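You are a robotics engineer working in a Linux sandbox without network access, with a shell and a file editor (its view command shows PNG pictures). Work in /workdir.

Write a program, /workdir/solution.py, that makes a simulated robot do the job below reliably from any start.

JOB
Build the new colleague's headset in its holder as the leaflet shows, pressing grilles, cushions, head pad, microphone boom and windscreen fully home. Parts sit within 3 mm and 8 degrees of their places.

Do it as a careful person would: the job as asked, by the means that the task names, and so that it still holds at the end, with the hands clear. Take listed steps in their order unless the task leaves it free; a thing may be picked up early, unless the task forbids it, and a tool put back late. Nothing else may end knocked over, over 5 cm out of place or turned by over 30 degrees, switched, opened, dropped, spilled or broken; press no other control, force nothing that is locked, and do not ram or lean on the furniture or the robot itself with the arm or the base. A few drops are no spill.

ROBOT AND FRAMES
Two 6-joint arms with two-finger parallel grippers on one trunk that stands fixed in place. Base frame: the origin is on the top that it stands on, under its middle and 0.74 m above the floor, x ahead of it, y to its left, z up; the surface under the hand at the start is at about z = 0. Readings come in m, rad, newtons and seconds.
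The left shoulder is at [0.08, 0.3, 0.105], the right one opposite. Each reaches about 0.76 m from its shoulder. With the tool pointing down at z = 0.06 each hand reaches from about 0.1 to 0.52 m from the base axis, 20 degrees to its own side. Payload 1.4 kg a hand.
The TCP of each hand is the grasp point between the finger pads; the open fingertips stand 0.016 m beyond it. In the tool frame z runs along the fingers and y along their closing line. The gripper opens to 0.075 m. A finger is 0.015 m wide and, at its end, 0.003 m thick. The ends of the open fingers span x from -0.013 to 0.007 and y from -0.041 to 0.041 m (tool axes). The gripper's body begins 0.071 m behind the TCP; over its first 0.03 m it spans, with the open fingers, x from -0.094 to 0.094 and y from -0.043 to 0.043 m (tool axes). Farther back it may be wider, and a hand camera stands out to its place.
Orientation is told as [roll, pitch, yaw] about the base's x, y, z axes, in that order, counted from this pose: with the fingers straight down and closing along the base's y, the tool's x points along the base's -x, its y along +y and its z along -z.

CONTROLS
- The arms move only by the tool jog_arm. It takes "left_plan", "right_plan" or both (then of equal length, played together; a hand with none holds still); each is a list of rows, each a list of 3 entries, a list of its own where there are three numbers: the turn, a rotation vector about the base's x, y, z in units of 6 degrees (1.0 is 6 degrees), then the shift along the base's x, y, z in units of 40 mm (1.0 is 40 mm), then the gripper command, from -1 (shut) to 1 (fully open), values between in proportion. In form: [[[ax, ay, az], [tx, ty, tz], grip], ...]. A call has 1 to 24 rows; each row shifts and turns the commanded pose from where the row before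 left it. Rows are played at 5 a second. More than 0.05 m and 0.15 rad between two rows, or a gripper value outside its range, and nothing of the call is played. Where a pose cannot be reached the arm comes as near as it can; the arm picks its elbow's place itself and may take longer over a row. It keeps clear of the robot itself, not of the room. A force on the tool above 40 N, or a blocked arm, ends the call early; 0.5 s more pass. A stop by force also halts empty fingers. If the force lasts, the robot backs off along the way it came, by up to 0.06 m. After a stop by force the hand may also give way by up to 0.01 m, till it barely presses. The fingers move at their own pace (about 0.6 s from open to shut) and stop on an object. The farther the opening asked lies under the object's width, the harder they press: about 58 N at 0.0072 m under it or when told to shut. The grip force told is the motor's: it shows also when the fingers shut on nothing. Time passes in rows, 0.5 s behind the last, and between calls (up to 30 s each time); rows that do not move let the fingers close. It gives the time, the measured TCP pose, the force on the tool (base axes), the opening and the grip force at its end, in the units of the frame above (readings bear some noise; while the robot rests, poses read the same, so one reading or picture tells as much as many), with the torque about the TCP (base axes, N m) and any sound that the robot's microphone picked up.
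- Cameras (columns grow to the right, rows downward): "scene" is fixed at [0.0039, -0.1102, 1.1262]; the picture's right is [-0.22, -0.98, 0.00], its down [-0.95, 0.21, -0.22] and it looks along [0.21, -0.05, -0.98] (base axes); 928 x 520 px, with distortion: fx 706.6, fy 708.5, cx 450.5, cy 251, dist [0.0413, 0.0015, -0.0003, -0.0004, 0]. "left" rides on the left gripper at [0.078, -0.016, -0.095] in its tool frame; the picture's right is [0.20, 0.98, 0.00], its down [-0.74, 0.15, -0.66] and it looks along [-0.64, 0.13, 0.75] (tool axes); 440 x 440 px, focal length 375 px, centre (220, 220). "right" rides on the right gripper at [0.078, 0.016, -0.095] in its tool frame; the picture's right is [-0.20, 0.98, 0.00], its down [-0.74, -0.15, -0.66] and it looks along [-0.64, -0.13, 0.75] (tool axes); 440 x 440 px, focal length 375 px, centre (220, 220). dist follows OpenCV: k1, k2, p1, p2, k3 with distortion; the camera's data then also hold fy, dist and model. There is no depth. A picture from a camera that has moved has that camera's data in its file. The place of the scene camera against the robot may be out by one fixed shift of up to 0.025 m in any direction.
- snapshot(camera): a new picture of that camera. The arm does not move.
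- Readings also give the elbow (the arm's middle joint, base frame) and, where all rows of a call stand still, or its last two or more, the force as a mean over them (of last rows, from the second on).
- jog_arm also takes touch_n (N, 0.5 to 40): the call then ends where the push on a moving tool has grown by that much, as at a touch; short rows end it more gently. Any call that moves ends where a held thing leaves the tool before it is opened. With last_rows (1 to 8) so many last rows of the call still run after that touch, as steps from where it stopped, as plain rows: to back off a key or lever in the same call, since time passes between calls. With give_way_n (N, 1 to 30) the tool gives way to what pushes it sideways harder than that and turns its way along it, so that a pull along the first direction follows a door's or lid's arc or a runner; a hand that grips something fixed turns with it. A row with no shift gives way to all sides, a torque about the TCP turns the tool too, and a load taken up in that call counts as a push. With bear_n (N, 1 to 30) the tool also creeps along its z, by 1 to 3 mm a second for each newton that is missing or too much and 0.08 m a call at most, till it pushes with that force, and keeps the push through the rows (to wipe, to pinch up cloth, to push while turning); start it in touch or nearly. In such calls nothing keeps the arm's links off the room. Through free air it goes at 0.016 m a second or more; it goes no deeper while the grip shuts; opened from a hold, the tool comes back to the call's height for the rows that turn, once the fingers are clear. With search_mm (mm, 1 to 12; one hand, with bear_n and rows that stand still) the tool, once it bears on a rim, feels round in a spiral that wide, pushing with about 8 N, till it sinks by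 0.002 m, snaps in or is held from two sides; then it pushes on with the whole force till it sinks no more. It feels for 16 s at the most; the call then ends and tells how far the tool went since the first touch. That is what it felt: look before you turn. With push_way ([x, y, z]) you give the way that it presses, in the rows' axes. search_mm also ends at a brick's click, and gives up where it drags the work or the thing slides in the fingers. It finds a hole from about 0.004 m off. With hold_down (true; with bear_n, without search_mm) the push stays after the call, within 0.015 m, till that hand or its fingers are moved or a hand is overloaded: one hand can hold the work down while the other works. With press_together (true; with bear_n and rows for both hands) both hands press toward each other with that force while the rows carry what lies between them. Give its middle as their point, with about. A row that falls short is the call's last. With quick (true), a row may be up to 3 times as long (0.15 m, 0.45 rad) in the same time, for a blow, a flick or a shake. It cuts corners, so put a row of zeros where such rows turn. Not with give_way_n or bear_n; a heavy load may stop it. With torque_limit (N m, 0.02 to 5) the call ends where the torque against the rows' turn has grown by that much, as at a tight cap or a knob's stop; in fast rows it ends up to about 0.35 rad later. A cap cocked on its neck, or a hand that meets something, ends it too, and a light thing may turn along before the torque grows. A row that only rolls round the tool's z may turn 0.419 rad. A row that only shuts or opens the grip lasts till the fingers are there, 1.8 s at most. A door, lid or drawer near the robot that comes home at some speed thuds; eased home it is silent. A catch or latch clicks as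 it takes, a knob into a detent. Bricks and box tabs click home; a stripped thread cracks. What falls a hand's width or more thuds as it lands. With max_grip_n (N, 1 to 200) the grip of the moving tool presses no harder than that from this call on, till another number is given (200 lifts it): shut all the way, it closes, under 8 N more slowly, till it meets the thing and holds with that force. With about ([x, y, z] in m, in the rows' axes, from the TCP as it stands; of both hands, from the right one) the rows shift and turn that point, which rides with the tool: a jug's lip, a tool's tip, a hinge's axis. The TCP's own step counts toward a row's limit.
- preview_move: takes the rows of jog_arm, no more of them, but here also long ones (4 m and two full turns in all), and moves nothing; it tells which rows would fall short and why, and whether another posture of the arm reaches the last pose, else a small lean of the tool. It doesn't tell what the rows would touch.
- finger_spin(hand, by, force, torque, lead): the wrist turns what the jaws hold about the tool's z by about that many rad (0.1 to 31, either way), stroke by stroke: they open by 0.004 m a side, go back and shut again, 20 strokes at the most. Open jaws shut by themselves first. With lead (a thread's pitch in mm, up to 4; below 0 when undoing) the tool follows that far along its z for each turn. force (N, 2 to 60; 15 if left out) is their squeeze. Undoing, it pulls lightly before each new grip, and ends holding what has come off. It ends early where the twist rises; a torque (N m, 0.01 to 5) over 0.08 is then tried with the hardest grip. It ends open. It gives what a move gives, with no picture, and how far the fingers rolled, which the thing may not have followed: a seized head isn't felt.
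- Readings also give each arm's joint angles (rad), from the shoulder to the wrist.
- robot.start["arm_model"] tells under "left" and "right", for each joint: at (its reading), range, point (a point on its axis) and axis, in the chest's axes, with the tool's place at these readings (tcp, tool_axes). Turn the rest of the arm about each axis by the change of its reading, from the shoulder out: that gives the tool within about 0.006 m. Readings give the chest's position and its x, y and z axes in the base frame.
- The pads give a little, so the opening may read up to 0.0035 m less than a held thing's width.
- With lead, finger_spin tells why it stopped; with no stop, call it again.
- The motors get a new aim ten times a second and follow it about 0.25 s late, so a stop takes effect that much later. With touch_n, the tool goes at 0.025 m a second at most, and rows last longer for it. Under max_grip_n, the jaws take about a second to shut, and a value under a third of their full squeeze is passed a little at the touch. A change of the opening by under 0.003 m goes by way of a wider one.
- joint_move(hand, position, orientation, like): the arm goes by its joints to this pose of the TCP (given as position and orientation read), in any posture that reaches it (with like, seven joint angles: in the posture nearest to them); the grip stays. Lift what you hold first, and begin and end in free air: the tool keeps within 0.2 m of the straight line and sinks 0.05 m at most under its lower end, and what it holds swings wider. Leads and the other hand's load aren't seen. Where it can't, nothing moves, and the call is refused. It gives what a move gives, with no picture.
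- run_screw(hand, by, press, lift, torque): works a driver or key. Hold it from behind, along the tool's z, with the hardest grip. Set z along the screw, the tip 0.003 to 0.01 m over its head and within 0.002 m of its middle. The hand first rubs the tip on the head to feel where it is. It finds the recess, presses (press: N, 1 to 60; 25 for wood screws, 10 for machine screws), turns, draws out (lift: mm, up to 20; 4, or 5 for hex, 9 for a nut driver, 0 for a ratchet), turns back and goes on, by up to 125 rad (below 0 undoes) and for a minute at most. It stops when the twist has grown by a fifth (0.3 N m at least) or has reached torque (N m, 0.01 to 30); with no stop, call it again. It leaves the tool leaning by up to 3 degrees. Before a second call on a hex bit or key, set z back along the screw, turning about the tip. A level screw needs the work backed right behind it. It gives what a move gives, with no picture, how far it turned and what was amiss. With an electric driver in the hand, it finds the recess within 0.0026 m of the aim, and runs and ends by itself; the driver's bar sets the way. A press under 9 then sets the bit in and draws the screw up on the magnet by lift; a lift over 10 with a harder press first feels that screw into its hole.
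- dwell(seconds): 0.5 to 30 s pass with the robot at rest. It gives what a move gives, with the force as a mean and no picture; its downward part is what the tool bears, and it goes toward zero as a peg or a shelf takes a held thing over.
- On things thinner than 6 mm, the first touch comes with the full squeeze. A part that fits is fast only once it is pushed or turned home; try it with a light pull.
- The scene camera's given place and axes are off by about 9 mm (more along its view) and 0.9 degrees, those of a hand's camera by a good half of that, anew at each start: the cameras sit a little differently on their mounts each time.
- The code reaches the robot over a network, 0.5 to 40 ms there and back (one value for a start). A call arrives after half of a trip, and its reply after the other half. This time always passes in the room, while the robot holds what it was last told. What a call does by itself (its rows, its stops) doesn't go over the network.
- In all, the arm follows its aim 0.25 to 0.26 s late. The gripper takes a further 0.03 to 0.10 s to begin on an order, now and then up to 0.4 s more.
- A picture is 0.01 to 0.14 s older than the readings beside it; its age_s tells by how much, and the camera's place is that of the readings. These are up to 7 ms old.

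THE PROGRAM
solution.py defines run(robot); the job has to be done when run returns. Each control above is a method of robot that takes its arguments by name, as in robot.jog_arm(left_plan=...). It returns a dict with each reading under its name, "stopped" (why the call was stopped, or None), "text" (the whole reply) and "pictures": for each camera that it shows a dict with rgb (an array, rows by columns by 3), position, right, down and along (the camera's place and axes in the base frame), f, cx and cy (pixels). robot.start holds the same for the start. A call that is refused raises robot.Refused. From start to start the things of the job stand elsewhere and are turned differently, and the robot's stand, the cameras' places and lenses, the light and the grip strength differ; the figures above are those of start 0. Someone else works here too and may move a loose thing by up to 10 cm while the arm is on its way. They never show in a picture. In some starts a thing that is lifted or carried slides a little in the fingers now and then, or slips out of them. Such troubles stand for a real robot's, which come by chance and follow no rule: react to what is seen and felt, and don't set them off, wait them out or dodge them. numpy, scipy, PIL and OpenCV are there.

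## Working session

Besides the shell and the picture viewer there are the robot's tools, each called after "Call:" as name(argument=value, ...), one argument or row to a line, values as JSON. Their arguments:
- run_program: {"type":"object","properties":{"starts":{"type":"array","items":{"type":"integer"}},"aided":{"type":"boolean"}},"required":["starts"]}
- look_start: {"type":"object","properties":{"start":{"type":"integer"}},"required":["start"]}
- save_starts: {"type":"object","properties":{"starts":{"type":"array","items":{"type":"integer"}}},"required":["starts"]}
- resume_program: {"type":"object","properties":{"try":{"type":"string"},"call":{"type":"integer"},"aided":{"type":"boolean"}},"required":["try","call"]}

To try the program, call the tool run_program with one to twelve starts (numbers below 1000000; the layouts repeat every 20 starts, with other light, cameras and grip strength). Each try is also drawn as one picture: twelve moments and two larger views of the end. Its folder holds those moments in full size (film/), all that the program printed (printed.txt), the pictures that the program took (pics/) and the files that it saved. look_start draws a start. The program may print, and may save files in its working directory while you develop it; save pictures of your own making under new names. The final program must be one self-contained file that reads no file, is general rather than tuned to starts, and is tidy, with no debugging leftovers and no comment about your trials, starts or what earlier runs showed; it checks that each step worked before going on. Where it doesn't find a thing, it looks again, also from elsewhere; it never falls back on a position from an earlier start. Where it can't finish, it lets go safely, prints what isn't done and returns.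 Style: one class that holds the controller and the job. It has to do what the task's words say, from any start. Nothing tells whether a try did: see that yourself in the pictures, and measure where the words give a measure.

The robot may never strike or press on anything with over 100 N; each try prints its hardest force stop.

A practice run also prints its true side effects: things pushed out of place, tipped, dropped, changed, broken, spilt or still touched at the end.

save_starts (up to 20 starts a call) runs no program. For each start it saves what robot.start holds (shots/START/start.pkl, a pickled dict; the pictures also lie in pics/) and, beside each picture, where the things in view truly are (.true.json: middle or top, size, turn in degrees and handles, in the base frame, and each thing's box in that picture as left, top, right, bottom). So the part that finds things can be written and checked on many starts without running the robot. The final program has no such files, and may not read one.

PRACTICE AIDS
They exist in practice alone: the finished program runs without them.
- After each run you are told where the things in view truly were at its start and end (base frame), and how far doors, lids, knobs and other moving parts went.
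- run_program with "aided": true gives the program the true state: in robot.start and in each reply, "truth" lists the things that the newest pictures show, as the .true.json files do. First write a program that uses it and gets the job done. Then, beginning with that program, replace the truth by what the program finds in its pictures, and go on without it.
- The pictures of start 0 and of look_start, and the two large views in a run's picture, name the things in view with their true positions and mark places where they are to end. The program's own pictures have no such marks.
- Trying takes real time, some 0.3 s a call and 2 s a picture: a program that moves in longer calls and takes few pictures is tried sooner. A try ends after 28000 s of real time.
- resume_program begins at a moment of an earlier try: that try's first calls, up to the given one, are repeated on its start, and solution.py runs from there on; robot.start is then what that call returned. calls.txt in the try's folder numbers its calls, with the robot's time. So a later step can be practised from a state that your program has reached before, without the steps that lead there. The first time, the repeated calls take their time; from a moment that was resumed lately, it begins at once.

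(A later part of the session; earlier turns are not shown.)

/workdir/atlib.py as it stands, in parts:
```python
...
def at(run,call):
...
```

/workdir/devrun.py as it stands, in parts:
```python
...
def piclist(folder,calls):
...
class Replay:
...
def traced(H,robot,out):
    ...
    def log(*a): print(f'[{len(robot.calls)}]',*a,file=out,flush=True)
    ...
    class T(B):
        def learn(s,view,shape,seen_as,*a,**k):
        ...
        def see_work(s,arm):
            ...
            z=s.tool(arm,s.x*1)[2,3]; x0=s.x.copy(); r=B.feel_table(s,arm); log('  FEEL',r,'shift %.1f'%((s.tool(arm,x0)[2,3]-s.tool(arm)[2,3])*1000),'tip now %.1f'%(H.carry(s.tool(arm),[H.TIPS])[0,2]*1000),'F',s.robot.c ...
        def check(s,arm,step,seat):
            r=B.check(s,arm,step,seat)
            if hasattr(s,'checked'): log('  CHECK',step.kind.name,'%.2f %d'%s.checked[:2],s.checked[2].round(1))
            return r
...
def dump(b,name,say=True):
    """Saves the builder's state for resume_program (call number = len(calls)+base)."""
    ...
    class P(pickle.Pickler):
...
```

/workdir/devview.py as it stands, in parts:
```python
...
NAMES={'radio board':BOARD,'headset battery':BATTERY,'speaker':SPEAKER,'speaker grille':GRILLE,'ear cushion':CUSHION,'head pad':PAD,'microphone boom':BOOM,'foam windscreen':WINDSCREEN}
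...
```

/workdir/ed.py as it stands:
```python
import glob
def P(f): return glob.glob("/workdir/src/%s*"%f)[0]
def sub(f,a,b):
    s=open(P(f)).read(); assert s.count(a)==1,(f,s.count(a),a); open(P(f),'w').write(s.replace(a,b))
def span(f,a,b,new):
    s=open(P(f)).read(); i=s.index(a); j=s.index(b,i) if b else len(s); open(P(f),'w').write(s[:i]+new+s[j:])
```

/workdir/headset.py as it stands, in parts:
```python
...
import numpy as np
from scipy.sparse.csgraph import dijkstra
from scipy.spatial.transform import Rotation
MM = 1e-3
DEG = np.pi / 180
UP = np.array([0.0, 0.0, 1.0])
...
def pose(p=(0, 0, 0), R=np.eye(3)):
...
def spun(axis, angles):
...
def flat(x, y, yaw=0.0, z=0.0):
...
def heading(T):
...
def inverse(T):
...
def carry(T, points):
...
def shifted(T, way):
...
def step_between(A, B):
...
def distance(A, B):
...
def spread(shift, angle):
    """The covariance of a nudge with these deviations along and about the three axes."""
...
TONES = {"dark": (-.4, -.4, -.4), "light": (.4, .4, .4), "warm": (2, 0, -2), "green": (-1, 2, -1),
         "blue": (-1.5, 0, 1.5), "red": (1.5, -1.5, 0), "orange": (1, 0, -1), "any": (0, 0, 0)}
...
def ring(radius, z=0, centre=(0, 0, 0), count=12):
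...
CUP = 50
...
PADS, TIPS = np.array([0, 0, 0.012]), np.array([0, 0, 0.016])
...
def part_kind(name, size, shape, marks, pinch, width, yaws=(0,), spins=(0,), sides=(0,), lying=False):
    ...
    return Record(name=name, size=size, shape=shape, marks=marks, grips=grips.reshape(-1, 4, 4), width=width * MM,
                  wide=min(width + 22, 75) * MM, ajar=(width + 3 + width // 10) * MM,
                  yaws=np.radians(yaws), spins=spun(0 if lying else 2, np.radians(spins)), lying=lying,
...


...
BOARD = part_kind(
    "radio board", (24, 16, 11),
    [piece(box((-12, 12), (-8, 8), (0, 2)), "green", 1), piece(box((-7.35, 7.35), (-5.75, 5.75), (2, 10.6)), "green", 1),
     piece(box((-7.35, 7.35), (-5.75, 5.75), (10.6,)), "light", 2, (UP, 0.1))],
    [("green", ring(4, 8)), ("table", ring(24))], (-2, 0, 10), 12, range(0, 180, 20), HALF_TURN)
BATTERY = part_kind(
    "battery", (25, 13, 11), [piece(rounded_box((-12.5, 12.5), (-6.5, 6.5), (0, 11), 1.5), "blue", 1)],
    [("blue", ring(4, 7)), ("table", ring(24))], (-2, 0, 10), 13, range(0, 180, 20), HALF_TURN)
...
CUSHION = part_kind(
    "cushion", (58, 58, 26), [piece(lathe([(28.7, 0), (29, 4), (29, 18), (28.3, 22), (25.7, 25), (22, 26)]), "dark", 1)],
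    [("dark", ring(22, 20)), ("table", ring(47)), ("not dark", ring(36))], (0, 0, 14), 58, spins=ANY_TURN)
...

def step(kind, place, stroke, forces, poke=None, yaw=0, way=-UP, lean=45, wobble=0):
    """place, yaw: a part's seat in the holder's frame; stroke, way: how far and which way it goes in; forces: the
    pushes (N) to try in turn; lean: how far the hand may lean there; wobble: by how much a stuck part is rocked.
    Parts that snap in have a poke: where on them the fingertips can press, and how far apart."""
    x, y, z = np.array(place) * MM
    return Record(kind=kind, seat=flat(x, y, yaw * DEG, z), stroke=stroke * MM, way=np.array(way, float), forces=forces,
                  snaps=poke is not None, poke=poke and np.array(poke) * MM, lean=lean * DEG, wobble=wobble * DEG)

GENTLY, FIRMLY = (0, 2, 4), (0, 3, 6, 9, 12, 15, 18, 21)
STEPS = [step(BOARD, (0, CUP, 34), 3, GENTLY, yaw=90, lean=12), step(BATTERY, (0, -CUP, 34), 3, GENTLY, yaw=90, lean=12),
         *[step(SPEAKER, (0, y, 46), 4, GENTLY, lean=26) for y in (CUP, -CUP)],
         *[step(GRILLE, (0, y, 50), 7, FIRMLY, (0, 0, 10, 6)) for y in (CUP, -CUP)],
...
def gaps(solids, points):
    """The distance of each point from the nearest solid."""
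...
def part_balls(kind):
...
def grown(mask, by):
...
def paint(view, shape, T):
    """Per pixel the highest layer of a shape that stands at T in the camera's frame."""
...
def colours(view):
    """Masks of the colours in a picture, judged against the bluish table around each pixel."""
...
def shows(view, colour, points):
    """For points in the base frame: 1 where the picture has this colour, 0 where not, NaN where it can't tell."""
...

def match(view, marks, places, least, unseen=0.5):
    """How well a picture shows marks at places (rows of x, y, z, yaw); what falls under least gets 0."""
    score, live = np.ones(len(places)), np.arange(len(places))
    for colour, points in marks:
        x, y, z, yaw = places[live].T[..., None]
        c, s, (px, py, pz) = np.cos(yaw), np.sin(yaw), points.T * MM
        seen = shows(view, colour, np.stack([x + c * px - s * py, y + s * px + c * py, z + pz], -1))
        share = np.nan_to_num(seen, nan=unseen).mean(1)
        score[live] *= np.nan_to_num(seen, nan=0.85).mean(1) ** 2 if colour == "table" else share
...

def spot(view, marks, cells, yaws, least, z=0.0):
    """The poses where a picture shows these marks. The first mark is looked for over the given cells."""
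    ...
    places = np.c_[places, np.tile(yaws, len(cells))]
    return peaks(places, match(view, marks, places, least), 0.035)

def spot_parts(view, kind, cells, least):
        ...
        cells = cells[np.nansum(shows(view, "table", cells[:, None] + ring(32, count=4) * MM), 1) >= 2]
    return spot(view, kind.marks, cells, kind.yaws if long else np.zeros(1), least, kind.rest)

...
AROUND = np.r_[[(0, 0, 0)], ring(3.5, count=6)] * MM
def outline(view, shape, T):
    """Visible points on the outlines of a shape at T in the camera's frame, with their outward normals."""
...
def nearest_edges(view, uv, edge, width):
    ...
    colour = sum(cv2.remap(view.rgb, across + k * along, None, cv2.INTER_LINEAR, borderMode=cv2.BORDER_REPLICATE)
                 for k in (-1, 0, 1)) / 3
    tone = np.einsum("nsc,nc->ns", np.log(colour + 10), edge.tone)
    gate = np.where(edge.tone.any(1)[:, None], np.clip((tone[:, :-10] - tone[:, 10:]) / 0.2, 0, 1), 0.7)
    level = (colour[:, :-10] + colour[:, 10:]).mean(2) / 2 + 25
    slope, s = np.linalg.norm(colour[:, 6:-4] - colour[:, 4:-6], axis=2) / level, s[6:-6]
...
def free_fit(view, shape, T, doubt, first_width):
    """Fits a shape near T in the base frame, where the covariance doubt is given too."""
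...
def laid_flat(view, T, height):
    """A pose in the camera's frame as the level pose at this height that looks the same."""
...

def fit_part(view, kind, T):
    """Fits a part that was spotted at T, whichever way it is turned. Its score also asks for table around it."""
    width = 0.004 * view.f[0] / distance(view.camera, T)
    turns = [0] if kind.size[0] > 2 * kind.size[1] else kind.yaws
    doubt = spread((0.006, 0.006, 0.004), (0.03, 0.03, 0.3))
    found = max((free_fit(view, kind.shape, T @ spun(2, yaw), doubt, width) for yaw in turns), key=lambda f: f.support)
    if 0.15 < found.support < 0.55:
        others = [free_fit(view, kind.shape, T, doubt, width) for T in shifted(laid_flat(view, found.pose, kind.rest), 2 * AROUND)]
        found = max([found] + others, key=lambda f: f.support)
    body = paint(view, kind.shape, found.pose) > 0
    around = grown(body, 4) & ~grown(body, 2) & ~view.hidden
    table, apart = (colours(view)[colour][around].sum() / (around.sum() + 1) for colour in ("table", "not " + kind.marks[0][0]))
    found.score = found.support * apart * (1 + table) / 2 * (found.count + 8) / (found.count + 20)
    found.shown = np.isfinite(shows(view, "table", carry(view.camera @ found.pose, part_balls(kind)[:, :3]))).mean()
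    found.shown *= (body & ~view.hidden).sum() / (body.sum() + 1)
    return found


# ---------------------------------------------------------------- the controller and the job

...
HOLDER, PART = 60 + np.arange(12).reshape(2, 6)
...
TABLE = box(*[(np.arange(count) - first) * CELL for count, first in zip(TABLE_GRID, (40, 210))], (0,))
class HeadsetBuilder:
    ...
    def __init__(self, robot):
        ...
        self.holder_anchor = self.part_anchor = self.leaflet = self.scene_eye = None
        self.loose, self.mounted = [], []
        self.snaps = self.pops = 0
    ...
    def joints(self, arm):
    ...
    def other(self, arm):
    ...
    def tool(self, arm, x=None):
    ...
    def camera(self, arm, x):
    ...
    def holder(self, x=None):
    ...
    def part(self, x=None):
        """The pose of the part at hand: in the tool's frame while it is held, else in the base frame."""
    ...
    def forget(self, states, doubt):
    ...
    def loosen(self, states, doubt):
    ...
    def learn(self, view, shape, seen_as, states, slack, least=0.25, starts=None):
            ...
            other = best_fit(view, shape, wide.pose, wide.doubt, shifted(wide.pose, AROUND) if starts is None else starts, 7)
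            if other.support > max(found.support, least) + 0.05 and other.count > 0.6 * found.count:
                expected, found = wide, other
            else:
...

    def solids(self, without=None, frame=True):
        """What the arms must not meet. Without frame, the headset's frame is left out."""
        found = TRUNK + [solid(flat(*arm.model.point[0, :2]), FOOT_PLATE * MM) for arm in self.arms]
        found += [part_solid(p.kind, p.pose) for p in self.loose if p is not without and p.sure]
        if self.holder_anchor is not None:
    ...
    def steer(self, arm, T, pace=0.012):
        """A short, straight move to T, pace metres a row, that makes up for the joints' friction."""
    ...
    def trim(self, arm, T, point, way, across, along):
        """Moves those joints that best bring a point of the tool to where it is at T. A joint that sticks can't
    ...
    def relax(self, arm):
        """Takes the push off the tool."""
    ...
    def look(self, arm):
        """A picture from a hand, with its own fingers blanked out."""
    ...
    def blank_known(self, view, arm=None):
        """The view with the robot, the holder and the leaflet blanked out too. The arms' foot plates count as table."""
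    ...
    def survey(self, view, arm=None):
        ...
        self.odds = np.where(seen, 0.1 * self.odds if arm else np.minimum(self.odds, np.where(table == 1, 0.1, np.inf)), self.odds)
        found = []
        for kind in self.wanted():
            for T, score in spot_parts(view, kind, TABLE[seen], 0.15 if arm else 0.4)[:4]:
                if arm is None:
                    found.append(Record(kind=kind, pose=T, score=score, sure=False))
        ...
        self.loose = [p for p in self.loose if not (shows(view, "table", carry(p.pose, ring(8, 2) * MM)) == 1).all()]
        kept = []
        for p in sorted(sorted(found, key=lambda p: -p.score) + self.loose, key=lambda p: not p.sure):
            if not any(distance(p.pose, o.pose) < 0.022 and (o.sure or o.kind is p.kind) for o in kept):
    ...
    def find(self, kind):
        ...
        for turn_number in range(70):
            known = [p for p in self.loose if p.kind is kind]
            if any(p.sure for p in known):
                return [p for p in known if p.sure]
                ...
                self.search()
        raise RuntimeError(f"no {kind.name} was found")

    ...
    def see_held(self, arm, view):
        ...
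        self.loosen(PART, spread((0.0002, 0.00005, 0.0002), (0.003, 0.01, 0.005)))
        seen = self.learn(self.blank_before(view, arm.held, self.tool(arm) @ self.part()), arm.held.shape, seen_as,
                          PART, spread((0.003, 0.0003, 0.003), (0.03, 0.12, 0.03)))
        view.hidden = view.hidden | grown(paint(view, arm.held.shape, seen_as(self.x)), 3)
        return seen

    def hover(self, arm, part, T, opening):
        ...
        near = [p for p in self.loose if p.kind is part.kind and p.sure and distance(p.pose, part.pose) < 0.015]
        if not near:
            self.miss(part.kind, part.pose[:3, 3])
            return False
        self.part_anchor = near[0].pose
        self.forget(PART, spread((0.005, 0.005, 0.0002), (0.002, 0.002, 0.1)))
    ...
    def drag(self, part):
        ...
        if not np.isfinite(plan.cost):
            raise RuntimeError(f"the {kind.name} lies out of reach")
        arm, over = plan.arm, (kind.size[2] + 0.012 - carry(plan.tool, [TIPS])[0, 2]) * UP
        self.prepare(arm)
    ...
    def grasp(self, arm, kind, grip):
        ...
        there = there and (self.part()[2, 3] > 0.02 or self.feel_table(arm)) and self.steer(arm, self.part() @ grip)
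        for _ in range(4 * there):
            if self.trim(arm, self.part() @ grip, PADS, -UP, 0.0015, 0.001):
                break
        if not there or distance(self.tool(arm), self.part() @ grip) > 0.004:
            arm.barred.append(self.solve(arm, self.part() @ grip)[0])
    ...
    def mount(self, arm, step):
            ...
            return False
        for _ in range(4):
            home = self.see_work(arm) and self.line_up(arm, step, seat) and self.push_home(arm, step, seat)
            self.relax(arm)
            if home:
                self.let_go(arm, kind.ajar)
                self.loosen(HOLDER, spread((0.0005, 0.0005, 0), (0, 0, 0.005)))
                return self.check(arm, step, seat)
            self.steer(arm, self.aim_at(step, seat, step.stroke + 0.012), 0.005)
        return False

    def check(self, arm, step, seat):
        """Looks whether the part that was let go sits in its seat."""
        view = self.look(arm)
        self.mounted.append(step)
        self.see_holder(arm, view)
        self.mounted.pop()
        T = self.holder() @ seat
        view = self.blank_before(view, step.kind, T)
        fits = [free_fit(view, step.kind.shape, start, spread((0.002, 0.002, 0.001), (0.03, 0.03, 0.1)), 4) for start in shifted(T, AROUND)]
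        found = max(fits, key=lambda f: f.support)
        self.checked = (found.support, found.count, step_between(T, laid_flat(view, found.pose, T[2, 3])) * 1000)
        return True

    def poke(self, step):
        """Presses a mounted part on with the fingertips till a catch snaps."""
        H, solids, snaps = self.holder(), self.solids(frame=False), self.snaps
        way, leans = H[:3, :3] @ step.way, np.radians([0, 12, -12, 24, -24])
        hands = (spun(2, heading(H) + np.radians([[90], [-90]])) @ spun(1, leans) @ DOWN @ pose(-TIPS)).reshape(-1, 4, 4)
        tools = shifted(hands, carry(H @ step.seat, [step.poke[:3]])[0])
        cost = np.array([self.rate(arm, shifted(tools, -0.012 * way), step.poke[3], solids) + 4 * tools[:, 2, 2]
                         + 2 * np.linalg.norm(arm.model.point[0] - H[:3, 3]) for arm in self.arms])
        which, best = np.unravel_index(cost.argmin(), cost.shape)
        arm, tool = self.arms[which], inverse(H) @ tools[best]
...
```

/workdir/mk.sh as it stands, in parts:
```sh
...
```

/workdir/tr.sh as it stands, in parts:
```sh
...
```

View /workdir/v/a.png

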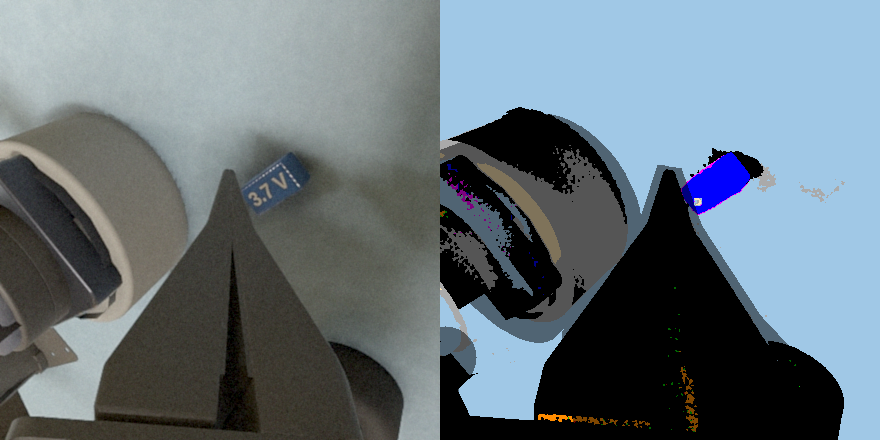

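```bash
cd /workdir && cat > t.py <<'E'
from atlib import *
from svlib import crop_fit
b=at('033_start29',68); arm=b.arms[0]
v=b.look(arm); v=b.blank_known(v,arm)
T=flat(0.032,0.092)
ims=[]
for yaw in BATTERY.yaws:
    f=free_fit(v,BATTERY.shape,T@spun(2,yaw),spread((0.006, 0.006, 0.004), (0.03, 0.03, 0.3)),0.004 * v.f[0] / distance(v.camera, T))
    W=v.camera@f.pose; print(round(yaw/DEG),'%.2f'%f.support,f.count,W[:3,3],heading(W)/DEG)
    ims.append(crop_fit(v,BATTERY.shape,f.pose,60,260,'%.2f'%f.support))
f=fit_part(v,BATTERY,T); ims.append(crop_fit(v,BATTERY.shape,f.pose,60,260,'best %.2f'%f.support))
os.remove('v/a.png'); montage(ims,5,'v/a.png')
b=at('033_start29',66); v=b.look(b.arms[0]) if 0 else None
print([(p.kind.name,p.pose[:3,3],heading(p.pose)/DEG,p.sure) for p in b.loose if p.kind is BATTERY])
b=at('033_start12',374); print([(p.kind.name,p.pose[:3,3],round(heading(p.pose)/DEG),p.sure) for p in b.loose]); Hh=b.holder(); print(Hh[:3,3],heading(Hh)/DEG, b.leaflet is not None and ((Hh@b.leaflet)[:3,3],heading(Hh@b.leaflet)/DEG))
E
python3 t.py; ls runs/033_start12; python3 -c "
import json
for t in json.load(open('shots/12/pics/000_scene.true.json')) if 1 else []: print(t if not isinstance(t,dict) else {k:v for k,v in t.items() if k in('name','middle','top','turn','size')})" 2>&1 | cut -c1-200 | head -20
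```

```text
0 0.33 64 [ 0.039  0.092 -0.   ] 3.7124578501795398
20 0.24 64 [ 0.037  0.093 -0.001] 12.379100852079192
40 0.10 51 [0.03  0.091 0.   ] 39.55966391931504
60 0.18 53 [ 0.034  0.093 -0.   ] 73.5451110783359
80 0.44 40 [0.033 0.086 0.001] 91.12340460072045
100 0.42 54 [ 0.032  0.093 -0.001] 97.88421533288619
120 0.41 54 [ 0.032  0.093 -0.001] 98.74337162120285
140 0.11 63 [ 0.032  0.094 -0.   ] 137.3486975622306
160 0.18 63 [0.037 0.091 0.001] 163.82567929023088
[('battery', array([0.028, 0.096, 0.   ]), np.float64(94.23833701574578), np.True_), ('battery', array([0.088, 0.268, 0.   ]), np.float64(0.0), False)]
[('windscreen', array([ 0.438, -0.592,  0.011]), 66, np.True_), ('microphone boom', array([ 0.483, -0.244,  0.006]), 94, np.True_), ('microphone boom', array([ 0.097, -0.266,  0.006]), -85, np.False_), ('grille', array([ 0.077, -0.359,  0.   ]), 48, np.False_), ('microphone boom', array([ 0.475, -0.122,  0.006]), -86, np.False_), ('microphone boom', array([0.464, 0.115, 0.006]), 93, False), ('microphone boom', array([0.089, 0.315, 0.006]), 60, False), ('microphone boom', array([ 0.55 , -0.412,  0.006]), 0, False), ('cushion', array([-0.048,  0.1  ,  0.   ]), 0, False), ('microphone boom', array([-0.065,  0.112,  0.006]), 118, False), ('cushion', array([0.112, 0.352, 0.   ]), 0, False)]
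[ 0.282 -0.192 -0.   ] 0.5575845587921101 (array([ 0.489, -0.202, -0.   ]), np.float64(3.0023121994656066))
at374.state
calls.pkl
calls.txt
film
film.png
headset_used.py
pics
printed.txt
s0_33.state
s1_58.state
s2_89.state
s3_127.state
s4_164.state
s4_199.state
s5_233.state
s6_268.state
s7_309.state
s8_345.state
solution.py
trace.txt
time_s
things
```

View /workdir/v/a.png

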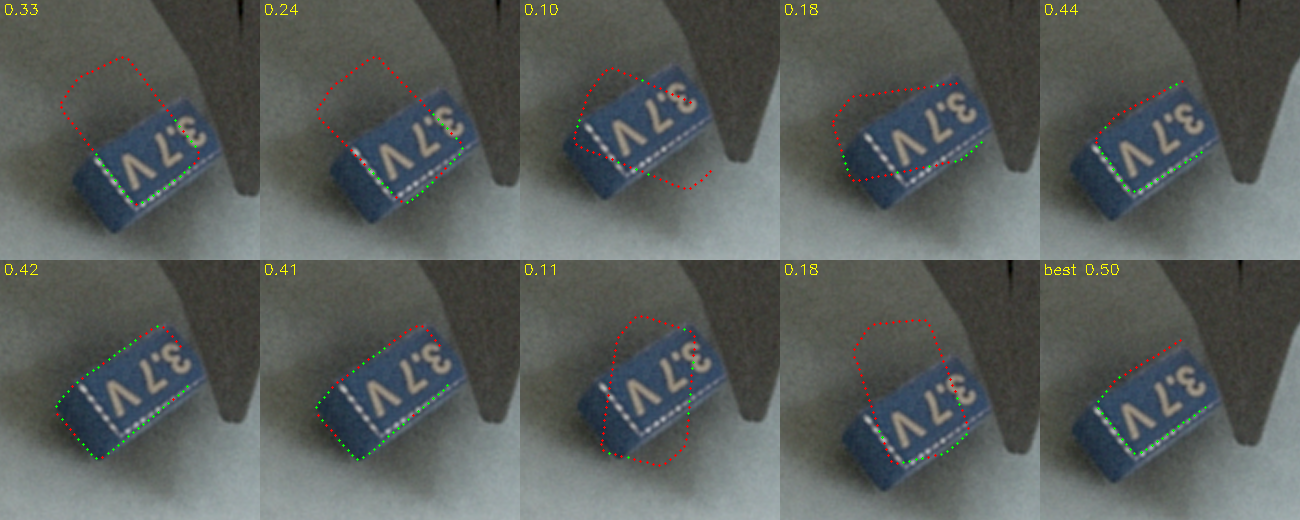

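```bash
cd /workdir && ./tr.sh 033_start8 200 379 | grep -v "work\|press\|learn\|FEEL" | tail -30 | cut -c1-330; python3 - <<'E'
import pickle,os
from devrun import piclist
from tools import *
ims=[]
f='runs/033_start8'
st,c=pickle.load(open(f+'/calls.pkl','rb')); P=piclist(f,c); K=sorted(P)
sc=[k for k in K if 'scene' in P[k]]; print(sc)
im=gam(cv2.imread(P[sc[-1]]))
os.remove('v/a.png'); cv2.imwrite('v/a.png',im)
E
```

```text
[201] HEARD snap
[201] < push_home True
[205] CHECK grille 0.82 253 [ 0. 0.2 0. -0.1 -0.1 6.6]
[205] < mount True
[205] < carry_out None
[205] > carry_out grille
glance [205]
[207] > pick right grille
[219] < pick True
[219] > mount right grille
[234] HEARD snap
[234] < push_home True
[238] CHECK grille 0.80 295 [-0.1 0.1 0. -0.1 -0.1 -1.4]
[238] < mount True
[238] < carry_out None
[238] > carry_out cushion
[238] > pick right cushion
[252] < pick True
[252] > mount right cushion
[267] HEARD snap
[267] < push_home True
[271] CHECK cushion 0.85 89 [ 0. 0.1 0. -0.1 -0.2 -4.3]
[271] < mount True
[271] < carry_out None
[271] > carry_out cushion
glance [271] [275] [279] [282] [286] [290] [295] [297] [302] [306] [309] [312] [316] [319] [321] [327] [332] [334] [337] [340] [342] [345] [347] [349] [353] [356] [358] [364] [368] [370] [375] [378]
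[3, 120, 136, 140, 279, 282, 295, 302, 306, 316, 327, 337, 345, 353, 364, 375, 386, 396, 406, 415, 423, 432, 441, 450, 459, 469, 482, 492, 501]
```

View /workdir/v/a.png

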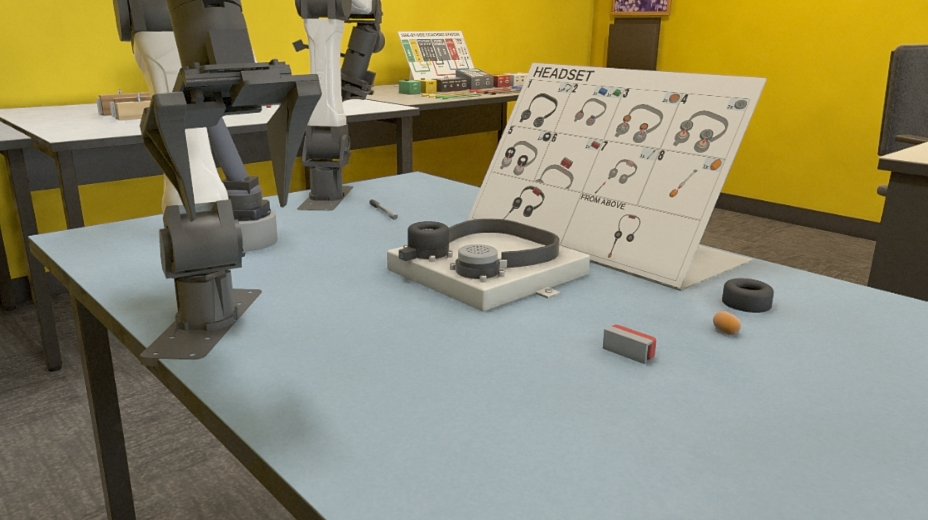

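```bash
cd /workdir && timeout 500 python3 surveys.py runs/033_start8; cat > t.py <<'E'
from svlib import *
import os
st,items=load('033_start8'); C=np.array([.715,-.195,0]); ims=[]
for it in items:
    b,v,arm=builder(st,it); raw=v
    v=b.blank_known(v,arm); s=shows(v,'dark',C+ring(22,20)*MM)
    if np.isnan(shows(H.Record(**{**vars(v),'hidden':raw.hidden}),'dark',C[None]))[0] or (arm and np.linalg.norm(v.camera[:3,3]-C)>.55): continue
    cells=TABLE[np.linalg.norm(TABLE-C,axis=1)<.05]; sp=spot_parts(v,CUSHION,cells,0.02)
    out=''
    if sp and arm:
        f=fit_part(v,CUSHION,sp[0][0]); out='fit %.2f score %.2f shown %.2f'%(f.support,f.score,f.shown); ims.append(crop_fit(H.Record(**{**vars(v),'rgb':np.where(v.hidden[...,None],v.rgb*.6+(60,0,0),v.rgb).astype(np.float32)}),CUSHION.shape,f.pose,90,260,str(it['call'])))
    if arm or it['call']<300: print(it['call'],it['by'],it['arm'],'d %.2f'%np.linalg.norm(v.camera[:3,3]-C),'hid',np.isnan(s).mean().round(2),[(T[:2,3],round(x,2)) for T,x in sp[:1]],out,[(p[1][:2,3],p[2]) for p in it['after'] if p[0]=='cushion' and np.linalg.norm(p[1][:3,3]-C)<.06])
os.remove('v/a.png'); montage(ims[:10],5,'v/a.png')
E
python3 t.py | cut -c1-220
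```

```text
runs/033_start8 124 505 505
13 calibrate right d 0.48 hid 0.0 [(array([ 0.674, -0.218]), np.float64(0.19))] fit 0.22 score 0.00 shown 0.62 []
13 get_bearings None d 0.97 hid 0.0 [(array([ 0.715, -0.185]), np.float64(0.46))]  []
13 get_bearings None d 0.97 hid 0.0 [(array([ 0.715, -0.185]), np.float64(0.46))]  []
120 search None d 0.97 hid 0.0 [(array([ 0.716, -0.186]), np.float64(0.46))]  []
136 search None d 0.98 hid 0.0 [(array([ 0.718, -0.196]), np.float64(0.46))]  []
140 search None d 0.98 hid 0.0 [(array([ 0.719, -0.195]), np.float64(0.46))]  []
209 hover right d 0.54 hid 1.0 []  []
279 search None d 0.98 hid 0.0 [(array([ 0.72 , -0.196]), np.float64(0.46))]  []
282 search None d 0.98 hid 0.0 [(array([ 0.72 , -0.196]), np.float64(0.46))]  []
295 search None d 0.98 hid 0.0 [(array([ 0.72 , -0.196]), np.float64(0.46))]  []
385 glance right d 0.22 hid 0.0 [(array([ 0.676, -0.208]), np.float64(0.52))] fit 0.14 score 0.09 shown 1.00 []
452 glance right d 0.31 hid 0.0 [(array([ 0.693, -0.201]), np.float64(0.49))] fit 0.76 score 0.67 shown 1.00 []
494 glance right d 0.30 hid 0.0 [(array([ 0.677, -0.205]), np.float64(0.52))] fit 0.14 score 0.08 shown 1.00 []
496 glance right d 0.37 hid 0.67 [(array([ 0.676, -0.217]), np.float64(0.11))] fit 0.11 score 0.00 shown 0.58 []
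```

View /workdir/v/a.png

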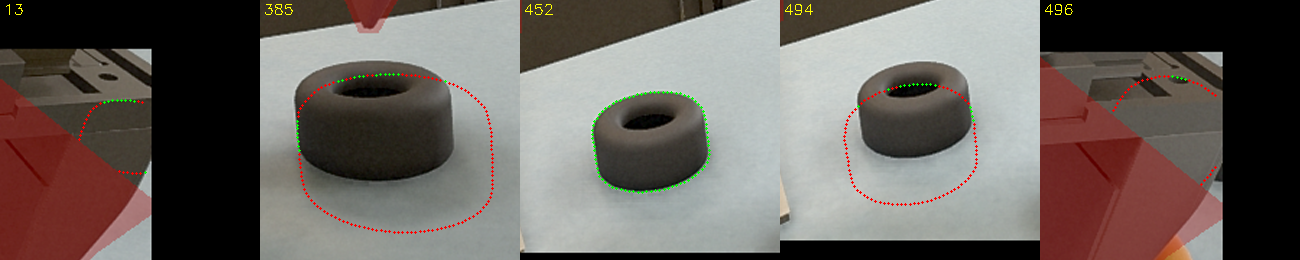

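```bash
cd /workdir && cat dettest.py; ls runs/*/surveys.pkl; cp -r src src_ctx6; cp headset.py headset033.py; (timeout 570 python3 surveys.py runs/033_start29 runs/033_start12 runs/033_start10 & timeout 570 python3 surveys.py runs/033_start15 runs/033_start16 ; wait)
```

```text
from svlib import *
import sys
from feas import NAMES
def truths(n):
    tr={}
    for c in ('scene','left','right'):
        for t in json.load(open(f'shots/{n%20}/pics/000_{c}.true.json'))['things']:
            if t['name'] in NAMES: tr[tuple(t['centre'])]=NAMES[t['name']].name
    return tr
out=[]
for run in sys.argv[2:]:
    st,items=load(run); tr=truths(int(run.split('start')[1]))
    for it in items:
        if it['arm'] is None: continue
        b,v,arm=builder(st,it); colours(v); w=b.blank_known(v,arm)
        seen=~np.isnan(shows(w,'table',TABLE))&(np.linalg.norm(TABLE-w.camera[:3,3],axis=1)<.55)
        known=[(k,np.array(c[:2])) for c,k in tr.items()]+[(a[0],a[1][:2,3]) for j in items for a in j['after'] if a[2] and abs(j['call']-it['call'])<40]
        for kind in b.wanted():
            for T,sc in spot_parts(w,kind,TABLE[seen],.15)[:4]:
                f=fit_part(w,kind,T); L=laid_flat(w,f.pose,kind.rest)
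                true=any(k==kind.name and np.linalg.norm(c-L[:2,3])<.02 for k,c in known)
                body=paint(w,kind.shape,f.pose)>0; around=grown(body,4)&~grown(body,2)&~w.hidden; C=colours(w)
                out.append(dict(run=run,call=it['call'],kind=kind.name,true=true,sc=sc,sup=f.support,score=f.score,shown=f.shown,count=f.count,table=C['table'][around].mean() if around.any() else 0,
                    notkey=1-C[kind.marks[0][0]][around].mean() if around.any() else 0,im=crop_fit(w,kind.shape,f.pose,half=max(20,int(.8*kind.size[0]*375/f.pose[2,3])),size=110) if f.support>.3 else None))
pickle.dump(out,open(sys.argv[1],'wb'))
runs/031_start10/surveys.pkl
runs/031_start12/surveys.pkl
runs/031_start16/surveys.pkl
runs/031_start25/surveys.pkl
runs/031_start29/surveys.pkl
runs/031_start3/surveys.pkl
runs/031_start7/surveys.pkl
runs/033_start8/surveys.pkl
runs/033_start15 80 665 665
runs/033_start16 32 459 459
runs/033_start29 67 247 247
runs/033_start12 29 376 376
runs/033_start10 31 484 484
```

```bash
cd /workdir && python3 - <<'E'
from ed import *
# view-aware marks
sub('3','''def match(view, marks, places, least, unseen=0.5):
    """How well a picture shows marks at places (rows of x, y, z, yaw); what falls under least gets 0."""
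    score, live = np.ones(len(places)), np.arange(len(places))
    for colour, points in marks:
        x, y, z, yaw = places[live].T[..., None]
        c, s, (px, py, pz) = np.cos(yaw), np.sin(yaw), points.T * MM
        seen = shows(view, colour, np.stack([x + c * px - s * py, y + s * px + c * py, z + pz], -1))
''','''def match(view, marks, places, least, unseen=0.5, top=0.0):
    """How well a picture shows marks at places (rows of x, y, z, yaw); what falls under least gets 0.
    What should lie around a thing is, behind it, looked for over its top."""
    score, live, eye = np.ones(len(places)), np.arange(len(places)), view.camera[:3, 3]
    for colour, points in marks:
        x, y, z, yaw = places[live].T[..., None]
        c, s, (px, py, pz) = np.cos(yaw), np.sin(yaw), points.T * MM
        px, py = c * px - s * py, s * px + c * py
        if top and colour.startswith(("table", "not")):
            pz = np.where(px * (x - eye[0]) + py * (y - eye[1]) > 0, top, pz)
        seen = shows(view, colour, np.stack([x + px, y + py, z + pz], -1))
''')
sub('3','def spot(view, marks, cells, yaws, least, z=0.0):','def spot(view, marks, cells, yaws, least, z=0.0, top=0.0):')
sub('3','match(view, marks, places, least), 0.035)','match(view, marks, places, least, top=top), 0.035)')
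sub('3','least, kind.rest)','least, kind.rest, kind.size[2] - kind.rest)')
# highlights
sub('3','''                 for k in (-1, 0, 1)) / 3
''','''                 for k in (-1, 0, 1)) / 3
    glossy = (edge.tone == TONES["blue"]).all(1)
    colour[glossy] = grey_opening(colour[glossy], (1, 9, 1))  # wipes out thin highlights
''')
sub('1','from scipy.sparse','from scipy.ndimage import grey_opening\nfrom scipy.sparse')
span('3','def fit_part(view, kind, T):',None,'''def fit_part(view, kind, T):
    """Fits a part that was spotted at T, whichever way it is turned. Its score also asks for table around it."""
    def tried(start):
        found = free_fit(view, kind.shape, start, spread((0.006, 0.006, 0.004), (0.03, 0.03, 0.3)),
                         0.004 * view.f[0] / distance(view.camera, T))
        body = paint(view, kind.shape, found.pose) > 0
        around = grown(body, 4) & ~grown(body, 2) & ~view.hidden
        table, apart = (colours(view)[c][around].sum() / (around.sum() + 1) for c in ("table", "not " + kind.marks[0][0]))
        found.score = found.support * apart * (1 + table) / 2 * (found.count + 8) / (found.count + 20)
        found.shown = np.isfinite(shows(view, "table", carry(view.camera @ found.pose, part_balls(kind)[:, :3]))).mean()
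        found.shown *= (body & ~view.hidden).sum() / (body.sum() + 1)
        return found

    fits = [tried(T @ spun(2, yaw)) for yaw in ([0] if kind.size[0] > 2 * kind.size[1] else kind.yaws)]
    best = max(fits, key=lambda f: f.score)
    if 0.12 < best.support < 0.55:
        fits += map(tried, shifted(laid_flat(view, best.pose, kind.rest), 2 * AROUND))
    return max(fits, key=lambda f: f.score)
''')
sub('5','''        found = []
        for kind in self.wanted():
            for T, score in spot_parts(view, kind, TABLE[seen], 0.15 if arm else 0.4)[:4]:
''','''        found, cells = [], TABLE[seen & (gaps(self.fixtures(), TABLE + 0.008 * UP) > 0.004)]
        for kind in self.wanted():
            for T, score in spot_parts(view, kind, cells, 0.15 if arm else 0.4)[:4]:
''')
sub('5','self.fixtures()','self.solids(parts=False)')
sub('4','''    def solids(self, without=None, frame=True):
        """What the arms must not meet. Without frame, the headset's frame is left out."""
''','''    def solids(self, without=None, frame=True, parts=True):
        """What the arms must not meet. The headset's frame and the loose parts, or one of them, may be left out."""
''')
sub('4','if p is not without and p.sure]','if parts and p is not without and p.sure]')
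E
sh mk.sh; cat > dt2.py <<'E'
"""python3 dt2.py CODE OUT RUN...: runs survey on stored views."""
import sys,importlib.util,time
spec=importlib.util.spec_from_file_location('headset',sys.argv[1]); H=importlib.util.module_from_spec(spec); sys.modules['headset']=H; spec.loader.exec_module(H)
from svlib import *
from feas import NAMES
def truths(n):
    tr={}
    for c in ('scene','left','right'):
        for t in json.load(open(f'shots/{n%20}/pics/000_{c}.true.json'))['things']:
            if t['name'] in NAMES: tr[tuple(t['centre'])]=NAMES[t['name']].name
    return tr
out=[]; t0=time.process_time()
for run in sys.argv[3:]:
    st,items=load(run); tr=truths(int(run.split('start')[1]))
    for i,it in enumerate(items):
        if len(items)>60 and i>25 and i%3: continue
        b,v,arm=builder(st,it); b.survey(v,arm)
        known=[(k,np.array(c[:2])) for c,k in tr.items()]+[(a[0],a[1][:2,3]) for j in items for a in j['after'] if a[2] and a[3]>.5 and abs(j['call']-it['call'])<40]
        for p in b.loose:
            true=any(k==p.kind.name and np.linalg.norm(c-p.pose[:2,3])<.03 for k,c in known)
            out.append(dict(run=run,i=i,call=it['call'],scene=arm is None,kind=p.kind.name,true=true,sure=bool(p.sure),score=p.score,pose=p.pose))
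pickle.dump(out,open(sys.argv[2],'wb')); print(time.process_time()-t0)
E
R="033_start8 033_start15 033_start16 033_start29 033_start12 033_start10 031_start25 031_start3 031_start7"
(timeout 570 python3 dt2.py headset033.py /tmp/old.pkl $R & timeout 570 python3 dt2.py headset.py /tmp/new.pkl $R; wait)
cat > dt3.py <<'E'
import pickle,collections,sys
for f in sys.argv[1:]:
    o=pickle.load(open(f,'rb')); print(f)
    for k in sorted({r['kind'] for r in o}):
        c=collections.Counter((r['scene'],r['sure'],r['true']) for r in o if r['kind']==k)
        print('  %-16s sure T/F %3d/%-3d handhint %3d/%-3d scenehint %3d/%-3d'%(k,c[0,1,1],c[0,1,0],c[0,0,1],c[0,0,0],c[1,0,1],c[1,0,0]))
E
python3 dt3.py /tmp/old.pkl /tmp/new.pkl
```

```text
198.755626695
335.78662871
/tmp/old.pkl
  battery          sure T/F  34/0   handhint   5/1   scenehint  11/3  
  cushion          sure T/F  24/0   handhint   2/0   scenehint  17/92 
  grille           sure T/F  29/0   handhint   3/3   scenehint  33/43 
  head pad         sure T/F  19/0   handhint   1/0   scenehint  30/23 
  microphone boom  sure T/F   7/1   handhint   2/9   scenehint  26/102
  radio board      sure T/F  59/0   handhint   0/0   scenehint  11/28 
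  speaker          sure T/F  33/0   handhint   4/0   scenehint  23/22 
  windscreen       sure T/F  17/1   handhint   0/10  scenehint  30/69 
/tmp/new.pkl
  battery          sure T/F  38/0   handhint  13/0   scenehint  11/4  
  cushion          sure T/F  27/0   handhint   7/1   scenehint  47/62 
  grille           sure T/F  31/0   handhint   2/3   scenehint  32/41 
  head pad         sure T/F  21/0   handhint   1/0   scenehint  30/16 
  microphone boom  sure T/F   6/1   handhint   2/10  scenehint  25/102
  radio board      sure T/F  59/0   handhint   0/0   scenehint  11/25 
  speaker          sure T/F  33/0   handhint   4/0   scenehint  25/19 
  windscreen       sure T/F  17/1   handhint   0/12  scenehint  32/56 
```

```bash
cd /workdir && grep -H "DROP" runs/*/trace.txt | sed 's/runs.//; s/.trace.txt//; s/  */ /g' | cut -c1-230; ls runs | grep -c "^0[23]"; ./tr.sh 033_start12 160 200 | head -30
```

```text
027_start17:[300] DROP battery stopped in row 15 (right hand): the held thing left the tool; the commanded pose is now the measured one w 0.0 [ 0.345 -0.135 0.078] inH [0.014 0.016 0.078] 
033_start12:[165] DROP grille stopped in row 13 (right hand): the held thing left the tool; the commanded pose is now the measured one w 20.9 [ 0.271 -0.123 0.076] inH [-0.01 0.07 0.076] 
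35
[164] < pick True
[164] > mount right grille
[165] DROP grille stopped in row 13 (right hand): the held thing left the tool; the commanded pose is now the measured one w 20.9 [ 0.271 -0.123 0.076
[165] > follow_drop right
[166] < follow_drop None
glance [166]
[166] > calibrate left
[170] learn see_fingers WIDE 0.79 sup 0.79 n 225 surp 1 [-2.1 -2.9 1.3 3.8 0.3 -2.2]
[170] learn see_holder NO sup 0.10 n 639 surp 1 [ -2.9 9.9 -6.7 -20.1 -2.6 -5.1]
[170] learn see_holder WIDE 0.04 sup 0.69 n 608 surp 9 [-20.7 12.9 5.3 -58.2 8.2 -18.3]
[172] learn see_fingers ok sup 0.60 n 221 surp 1 [-0.2 0.2 0. -0.2 2.5 -1.7]
[175] learn see_fingers ok sup 0.80 n 234 surp 0 [ 0.1 -0. 0. 0.2 -0.7 0.2]
[177] learn see_fingers WIDE 0.76 sup 0.76 n 225 surp 0 [ 0. -0. -0. 0.4 0.2 0.3]
[177] < calibrate True
glance [179]
[183] > pick right grille
[188] learn see_part ok sup 0.61 n 362 surp 0 [-0.2 1. 0.1 0.9 -0.3 -1.9]
[190] learn see_part ok sup 0.60 n 388 surp 3 [ 0.1 1. 0.2 1.8 1.8 -3.8]
[191] press 2 F [-0.1 -0.7 9.9]
[192] FEEL True shift 1.6 tip now 2.4 F [-0.1, -0.7, 9.9] mount [ 0. 0.1 -0.1]
[199] < pick True
[199] > mount right grille
```

```bash
cd /workdir && python3 - <<'E'
from ed import *
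sub('4','''            if other.support > max(found.support, least) + 0.05 and other.count > 0.6 * found.count:
''','''            if other.support > max(found.support + 0.03 + 7 / (other.count + 8), least + 0.05) and other.count > 0.6 * found.count:
''')
sub('6','''        seen = self.learn(self.blank_before(view, arm.held, self.tool(arm) @ self.part()), arm.held.shape, seen_as,
                          PART, spread((0.003, 0.0003, 0.003), (0.03, 0.12, 0.03)))
        view.hidden = view.hidden | grown(paint(view, arm.held.shape, seen_as(self.x)), 3)
        return seen
''','''        shape, free = arm.held.shape, self.blank_before(view, arm.held, self.tool(arm) @ self.part())
        covered = len(outline(free, shape, seen_as(self.x)).points) < 15
        seen = covered or self.learn(free, shape, seen_as, PART, spread((0.003, 0.0003, 0.003), (0.03, 0.12, 0.03)))
        view.hidden = view.hidden | grown(paint(view, shape, seen_as(self.x)), 3)
        return seen
''')
sub('6','''        for _ in range(4 * there):
            if self.trim(arm, self.part() @ grip, PADS, -UP, 0.0015, 0.001):
                break
''','''        for tolerance in (0.0012, 0.0015, 0.0018, 0.0022, 0.003) * there:
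            self.see_part(arm, kind)
            if self.trim(arm, self.part() @ grip, PADS, -UP, tolerance, 0.7 * tolerance):
                break
''')
sub('2','ajar=(width + 3 + width // 10) * MM,','ajar=(1.12 * width + 1.1) * MM, pinch=np.array(pinch) * MM,')
sub('2','''def step(kind, place, stroke, forces, poke=None, yaw=0, way=-UP, lean=45, wobble=0):''','''def step(kind, place, stroke, forces, poke=None, yaw=0, way=-UP, lean=45, leeway=20, wobble=0):''')
sub('2','''    pushes (N) to try in turn; lean: how far the hand may lean there; wobble: by how much a stuck part is rocked.
    Parts that snap in have a poke: where on them the fingertips can press, and how far apart."""''','''    pushes (N) to try in turn; lean: how far the hand may lean there; leeway: how far the part may have slid in the
    fingers; wobble: by how much a stuck part is rocked. Parts that snap in have a poke: where on them the
    fingertips can press, and how far apart."""''')
sub('2','''poke=poke and np.array(poke) * MM, lean=lean * DEG, wobble=wobble * DEG)''','''poke=poke and np.array(poke) * MM, lean=lean * DEG, leeway=leeway * MM,
                  wobble=wobble * DEG)''')
sub('2','''STEPS = [step(BOARD, (0, CUP, 34), 3, GENTLY, yaw=90, lean=12), step(BATTERY, (0, -CUP, 34), 3, GENTLY, yaw=90, lean=12),
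''','''STEPS = [*[step(kind, (0, y, 34), 3, GENTLY, yaw=90, lean=12, leeway=3) for kind, y in ((BOARD, CUP), (BATTERY, -CUP))],
''')
span('7','        for _ in range(4):\n            home','    def poke(','''        for _ in range(4):
            seen = self.see_work(arm)
            if np.linalg.norm(carry(inverse(self.part()), [PADS])[0] - kind.pinch) > step.leeway:
                break
            home = seen and self.line_up(arm, step, seat) and self.push_home(arm, step, seat)
            self.relax(arm)
            if home:
                snapped, grip = step.snaps and self.unlatched() < 0, inverse(self.part())
                self.let_go(arm, kind.ajar)
                self.loosen(HOLDER, spread((0.0005, 0.0005, 0), (0, 0, 0.005)))
                if self.sits(arm, step, seat) or snapped:
                    return True
                if not self.grasp(arm, kind, grip):
                    break
            self.steer(arm, self.aim_at(step, seat, step.stroke + 0.012), 0.005)
        return False

    def sits(self, arm, step, seat):
        """Looks whether the part that was let go lies in its seat. As it lies, it becomes the part at hand."""
        view = self.look(arm)
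        self.mounted.append(step)
        self.see_holder(arm, view)
        self.mounted.pop()
        T = self.holder() @ seat
        view, doubt = self.blank_before(view, step.kind, T), spread((0.002, 0.002, 0.001), (0.03, 0.03, 0.1))
        found = max((free_fit(view, step.kind.shape, start, doubt, 4) for start in shifted(T, AROUND)), key=lambda f: f.support)
        self.part_anchor = laid_flat(view, found.pose, T[2, 3])
        self.forget(PART, doubt)
        self.checked = (found.support, found.count, step_between(T, self.part()) * 1000)
        return found.support > 0.3 and distance(self.part(), T) < 0.0025

''')
sub('6','''        if not near:
            self.miss(part.kind, part.pose[:3, 3])
''','''        if not near:
            arm.barred.append(self.joints(arm))
            self.miss(part.kind, part.pose[:3, 3])
''')
sub('6','''            known = [p for p in self.loose if p.kind is kind]
''','''            known = [p for p in self.loose if p.kind is kind and all(distance(p.pose, T) > 0.03 for T in self.shunned)]
''')
sub('6','''f"no {kind.name} was found")''','''f"no {kind.name} was found within reach")''')
sub('6','''            raise RuntimeError(f"the {kind.name} lies out of reach")
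''','''            return self.shunned.append(part.pose)
''')
sub('4','self.loose, self.mounted = [], []','self.loose, self.mounted, self.shunned = [], [], []')
sub('5','''        found, cells = [], TABLE[seen & (gaps(self.solids(parts=False), TABLE + 0.008 * UP) > 0.004)]
''','''        found, fixtures = [], self.solids(parts=False)
        cells = TABLE[seen & (gaps(fixtures, TABLE + 0.008 * UP) > 0.004)]
''')
sub('5','''        kept = []
''','''        found, kept = [p for p in found if gaps(fixtures, p.pose[:3, 3] * (1, 1, 0) + 0.012 * UP) > 0.0065], []
''')
s=open('devrun.py').read()
s=s.replace("def check(s,arm,step,seat):\n            r=B.check(s,arm,step,seat)","def sits(s,arm,step,seat):\n            r=B.sits(s,arm,step,seat)").replace("log('  CHECK',step.kind.name,","log('  CHECK',r,step.kind.name,")
open('devrun.py','w').write(s)
E
sh mk.sh; grep -n "def sits" devrun.py; ./tr.sh 033_start25 0 1108 | grep -v "work\|press\|learn\|FEEL\|< carry\|< mount True\|< pick True\|< push_home True\|HEARD snap" | cut -c1-160 | awk '{printf "%s; ", $0} END{print ""}' | sed 's/< drag None; //g; s/> //g' | cut -c1-5000
```

```text
64:        def sits(s,arm,step,seat):
[3] calibrate left; [12] < calibrate True; [12] carry_out radio board; glance [12]; [14] drag radio board; [29] glance [29]; [32] pick left radio board; [44] put_down left; [52] < put_down None; [52] pick left radio board; [65] mount left radio board; [94] CHECK radio board 0.58 68 [ -0.2 -0.2 0. 0.1 -0. -23.5]; [94] carry_out battery; glance [94]; [96] pick left battery; [110] mount left battery; [130] < push_home False; [148] < push_home False; [165] < push_home False; [167] < mount False; [167] put_down left; [176] < put_down None; [176] pick left battery; [189] mount left battery; [212] < push_home False; [237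] CHECK battery 0.56 41 [0.2 0.5 0. 0.2 0. 0.1]; [237] carry_out speaker; [237] pick left speaker; [249] mount left speaker; [265] CHECK speaker 0.61 163 [-0.1 0.2 0. 0.2 0. 1.5]; [265] carry_out speaker; [265] drag speaker; [280] glance [280]; [283] pick left speaker; [299] put_down left; [307] < put_down None; [307] pick left speaker; [320] mount left speaker; [336] CHECK speaker 0.66 152 [-0.6 0.4 0. 0.2 -0. 9. ]; [336] carry_out grille; [336] pick left grille; [348] mount left grille; [367] CHECK grille 0.81 300 [ 0.2 -0. 0. 0.2 -0. -3.7]; [367] carry_out grille; glance [367]; [369] pick left grille; [381] mount left grille; [402] CHECK grille 0.78 292 [ 0.1 0.2 0. 0.2 0. -1.5]; [402] carry_out cushion; glance [402]; [402] calibrate right; [413] < calibrate True; glance [416] [419] [424] [430] [433] [439] [443] [445]; [449] pick right cushion; [464] put_down right; [473] < put_down None; [473] pick left cushion; [487] mount left cushion; [506] CHECK cushion 0.74 108 [-0. 0. 0. 0.3 -0.1 -5.4]; [506] carry_out cushion; glance [506] [509] [512] [517] [520] [522] [526] [529] [533] [539] [544] [546] [551] [553] [555] [559] [563] [565] [569] [572] [574] [579] [583] [585] [591] [59; [668] PLAY CUT None [('left ', 'row 21 (row 21: joint 4 at its end (1 is at the shoulder); short by 0.01 m and 0.017 rad)')]; glance [672] [675] [677] [682] [685] [687]; [691] pick left cushion; [700] < pick False; [700] pick left cushion; [709] < pick False; [709] pick left cushion; [723] < pick False; [723] pick left cushion; [737] < pick False; [737] pick left cushion; [742] PLAY CUT stopped in row 4 (left hand): the force on the tool passed its limit at 40 N (the readings are from after the stop); the commanded pose; [743] < pick False; [743] pick left cushion; [758] mount left cushion; [773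] CHECK cushion 0.81 113 [-0.1 0.1 0. 0.4 -0. 4.4]; [773] carry_out head pad; [773] pick left head pad; [785] mount left head pad; [802] CHECK head pad 0.55 171 [-0. -0.2 0. 0.4 -0. -4.5]; [802] carry_out microphone boom; [802] pick left microphone boom; [818] put_down left; [827] < put_down None; [827] pick right microphone boom; [843] mount right microphone boom; [868] < push_home False; [906] PLAY CUT stopped in row 5 (right hand): the arm was blocked; the commanded pose is now the measured one []; [907] < push_home False; [912] < mount False; [912] put_down right; [920] < put_down None; [920] pick left microphone boom; [937] mount left microphone boom; [937] < mount False; [937] put_down left; [945] < put_down None; [945] pick left microphone boom; [962] mount left microphone boom; [997] CHECK microphone boom 0.65 122 [ -0.5 0.1 0. 479.2 -508.4 3.8]; [997] carry_out windscreen; [997] drag windscreen; [1012] glance [1012] [1015]; [1017] pick right windscreen; [1031] < pick False; [1031] pick right windscreen; [1045] < pick False; [1045] pick left windscreen; [1064] put_down left; [1073] < put_down None; [1073] pick left windscreen; [1086] mount left windscreen; [1106] CHECK windscreen 0.39 79 [ -0.2 -0.3 0. 122.3 -125.3 22.6]; 
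```

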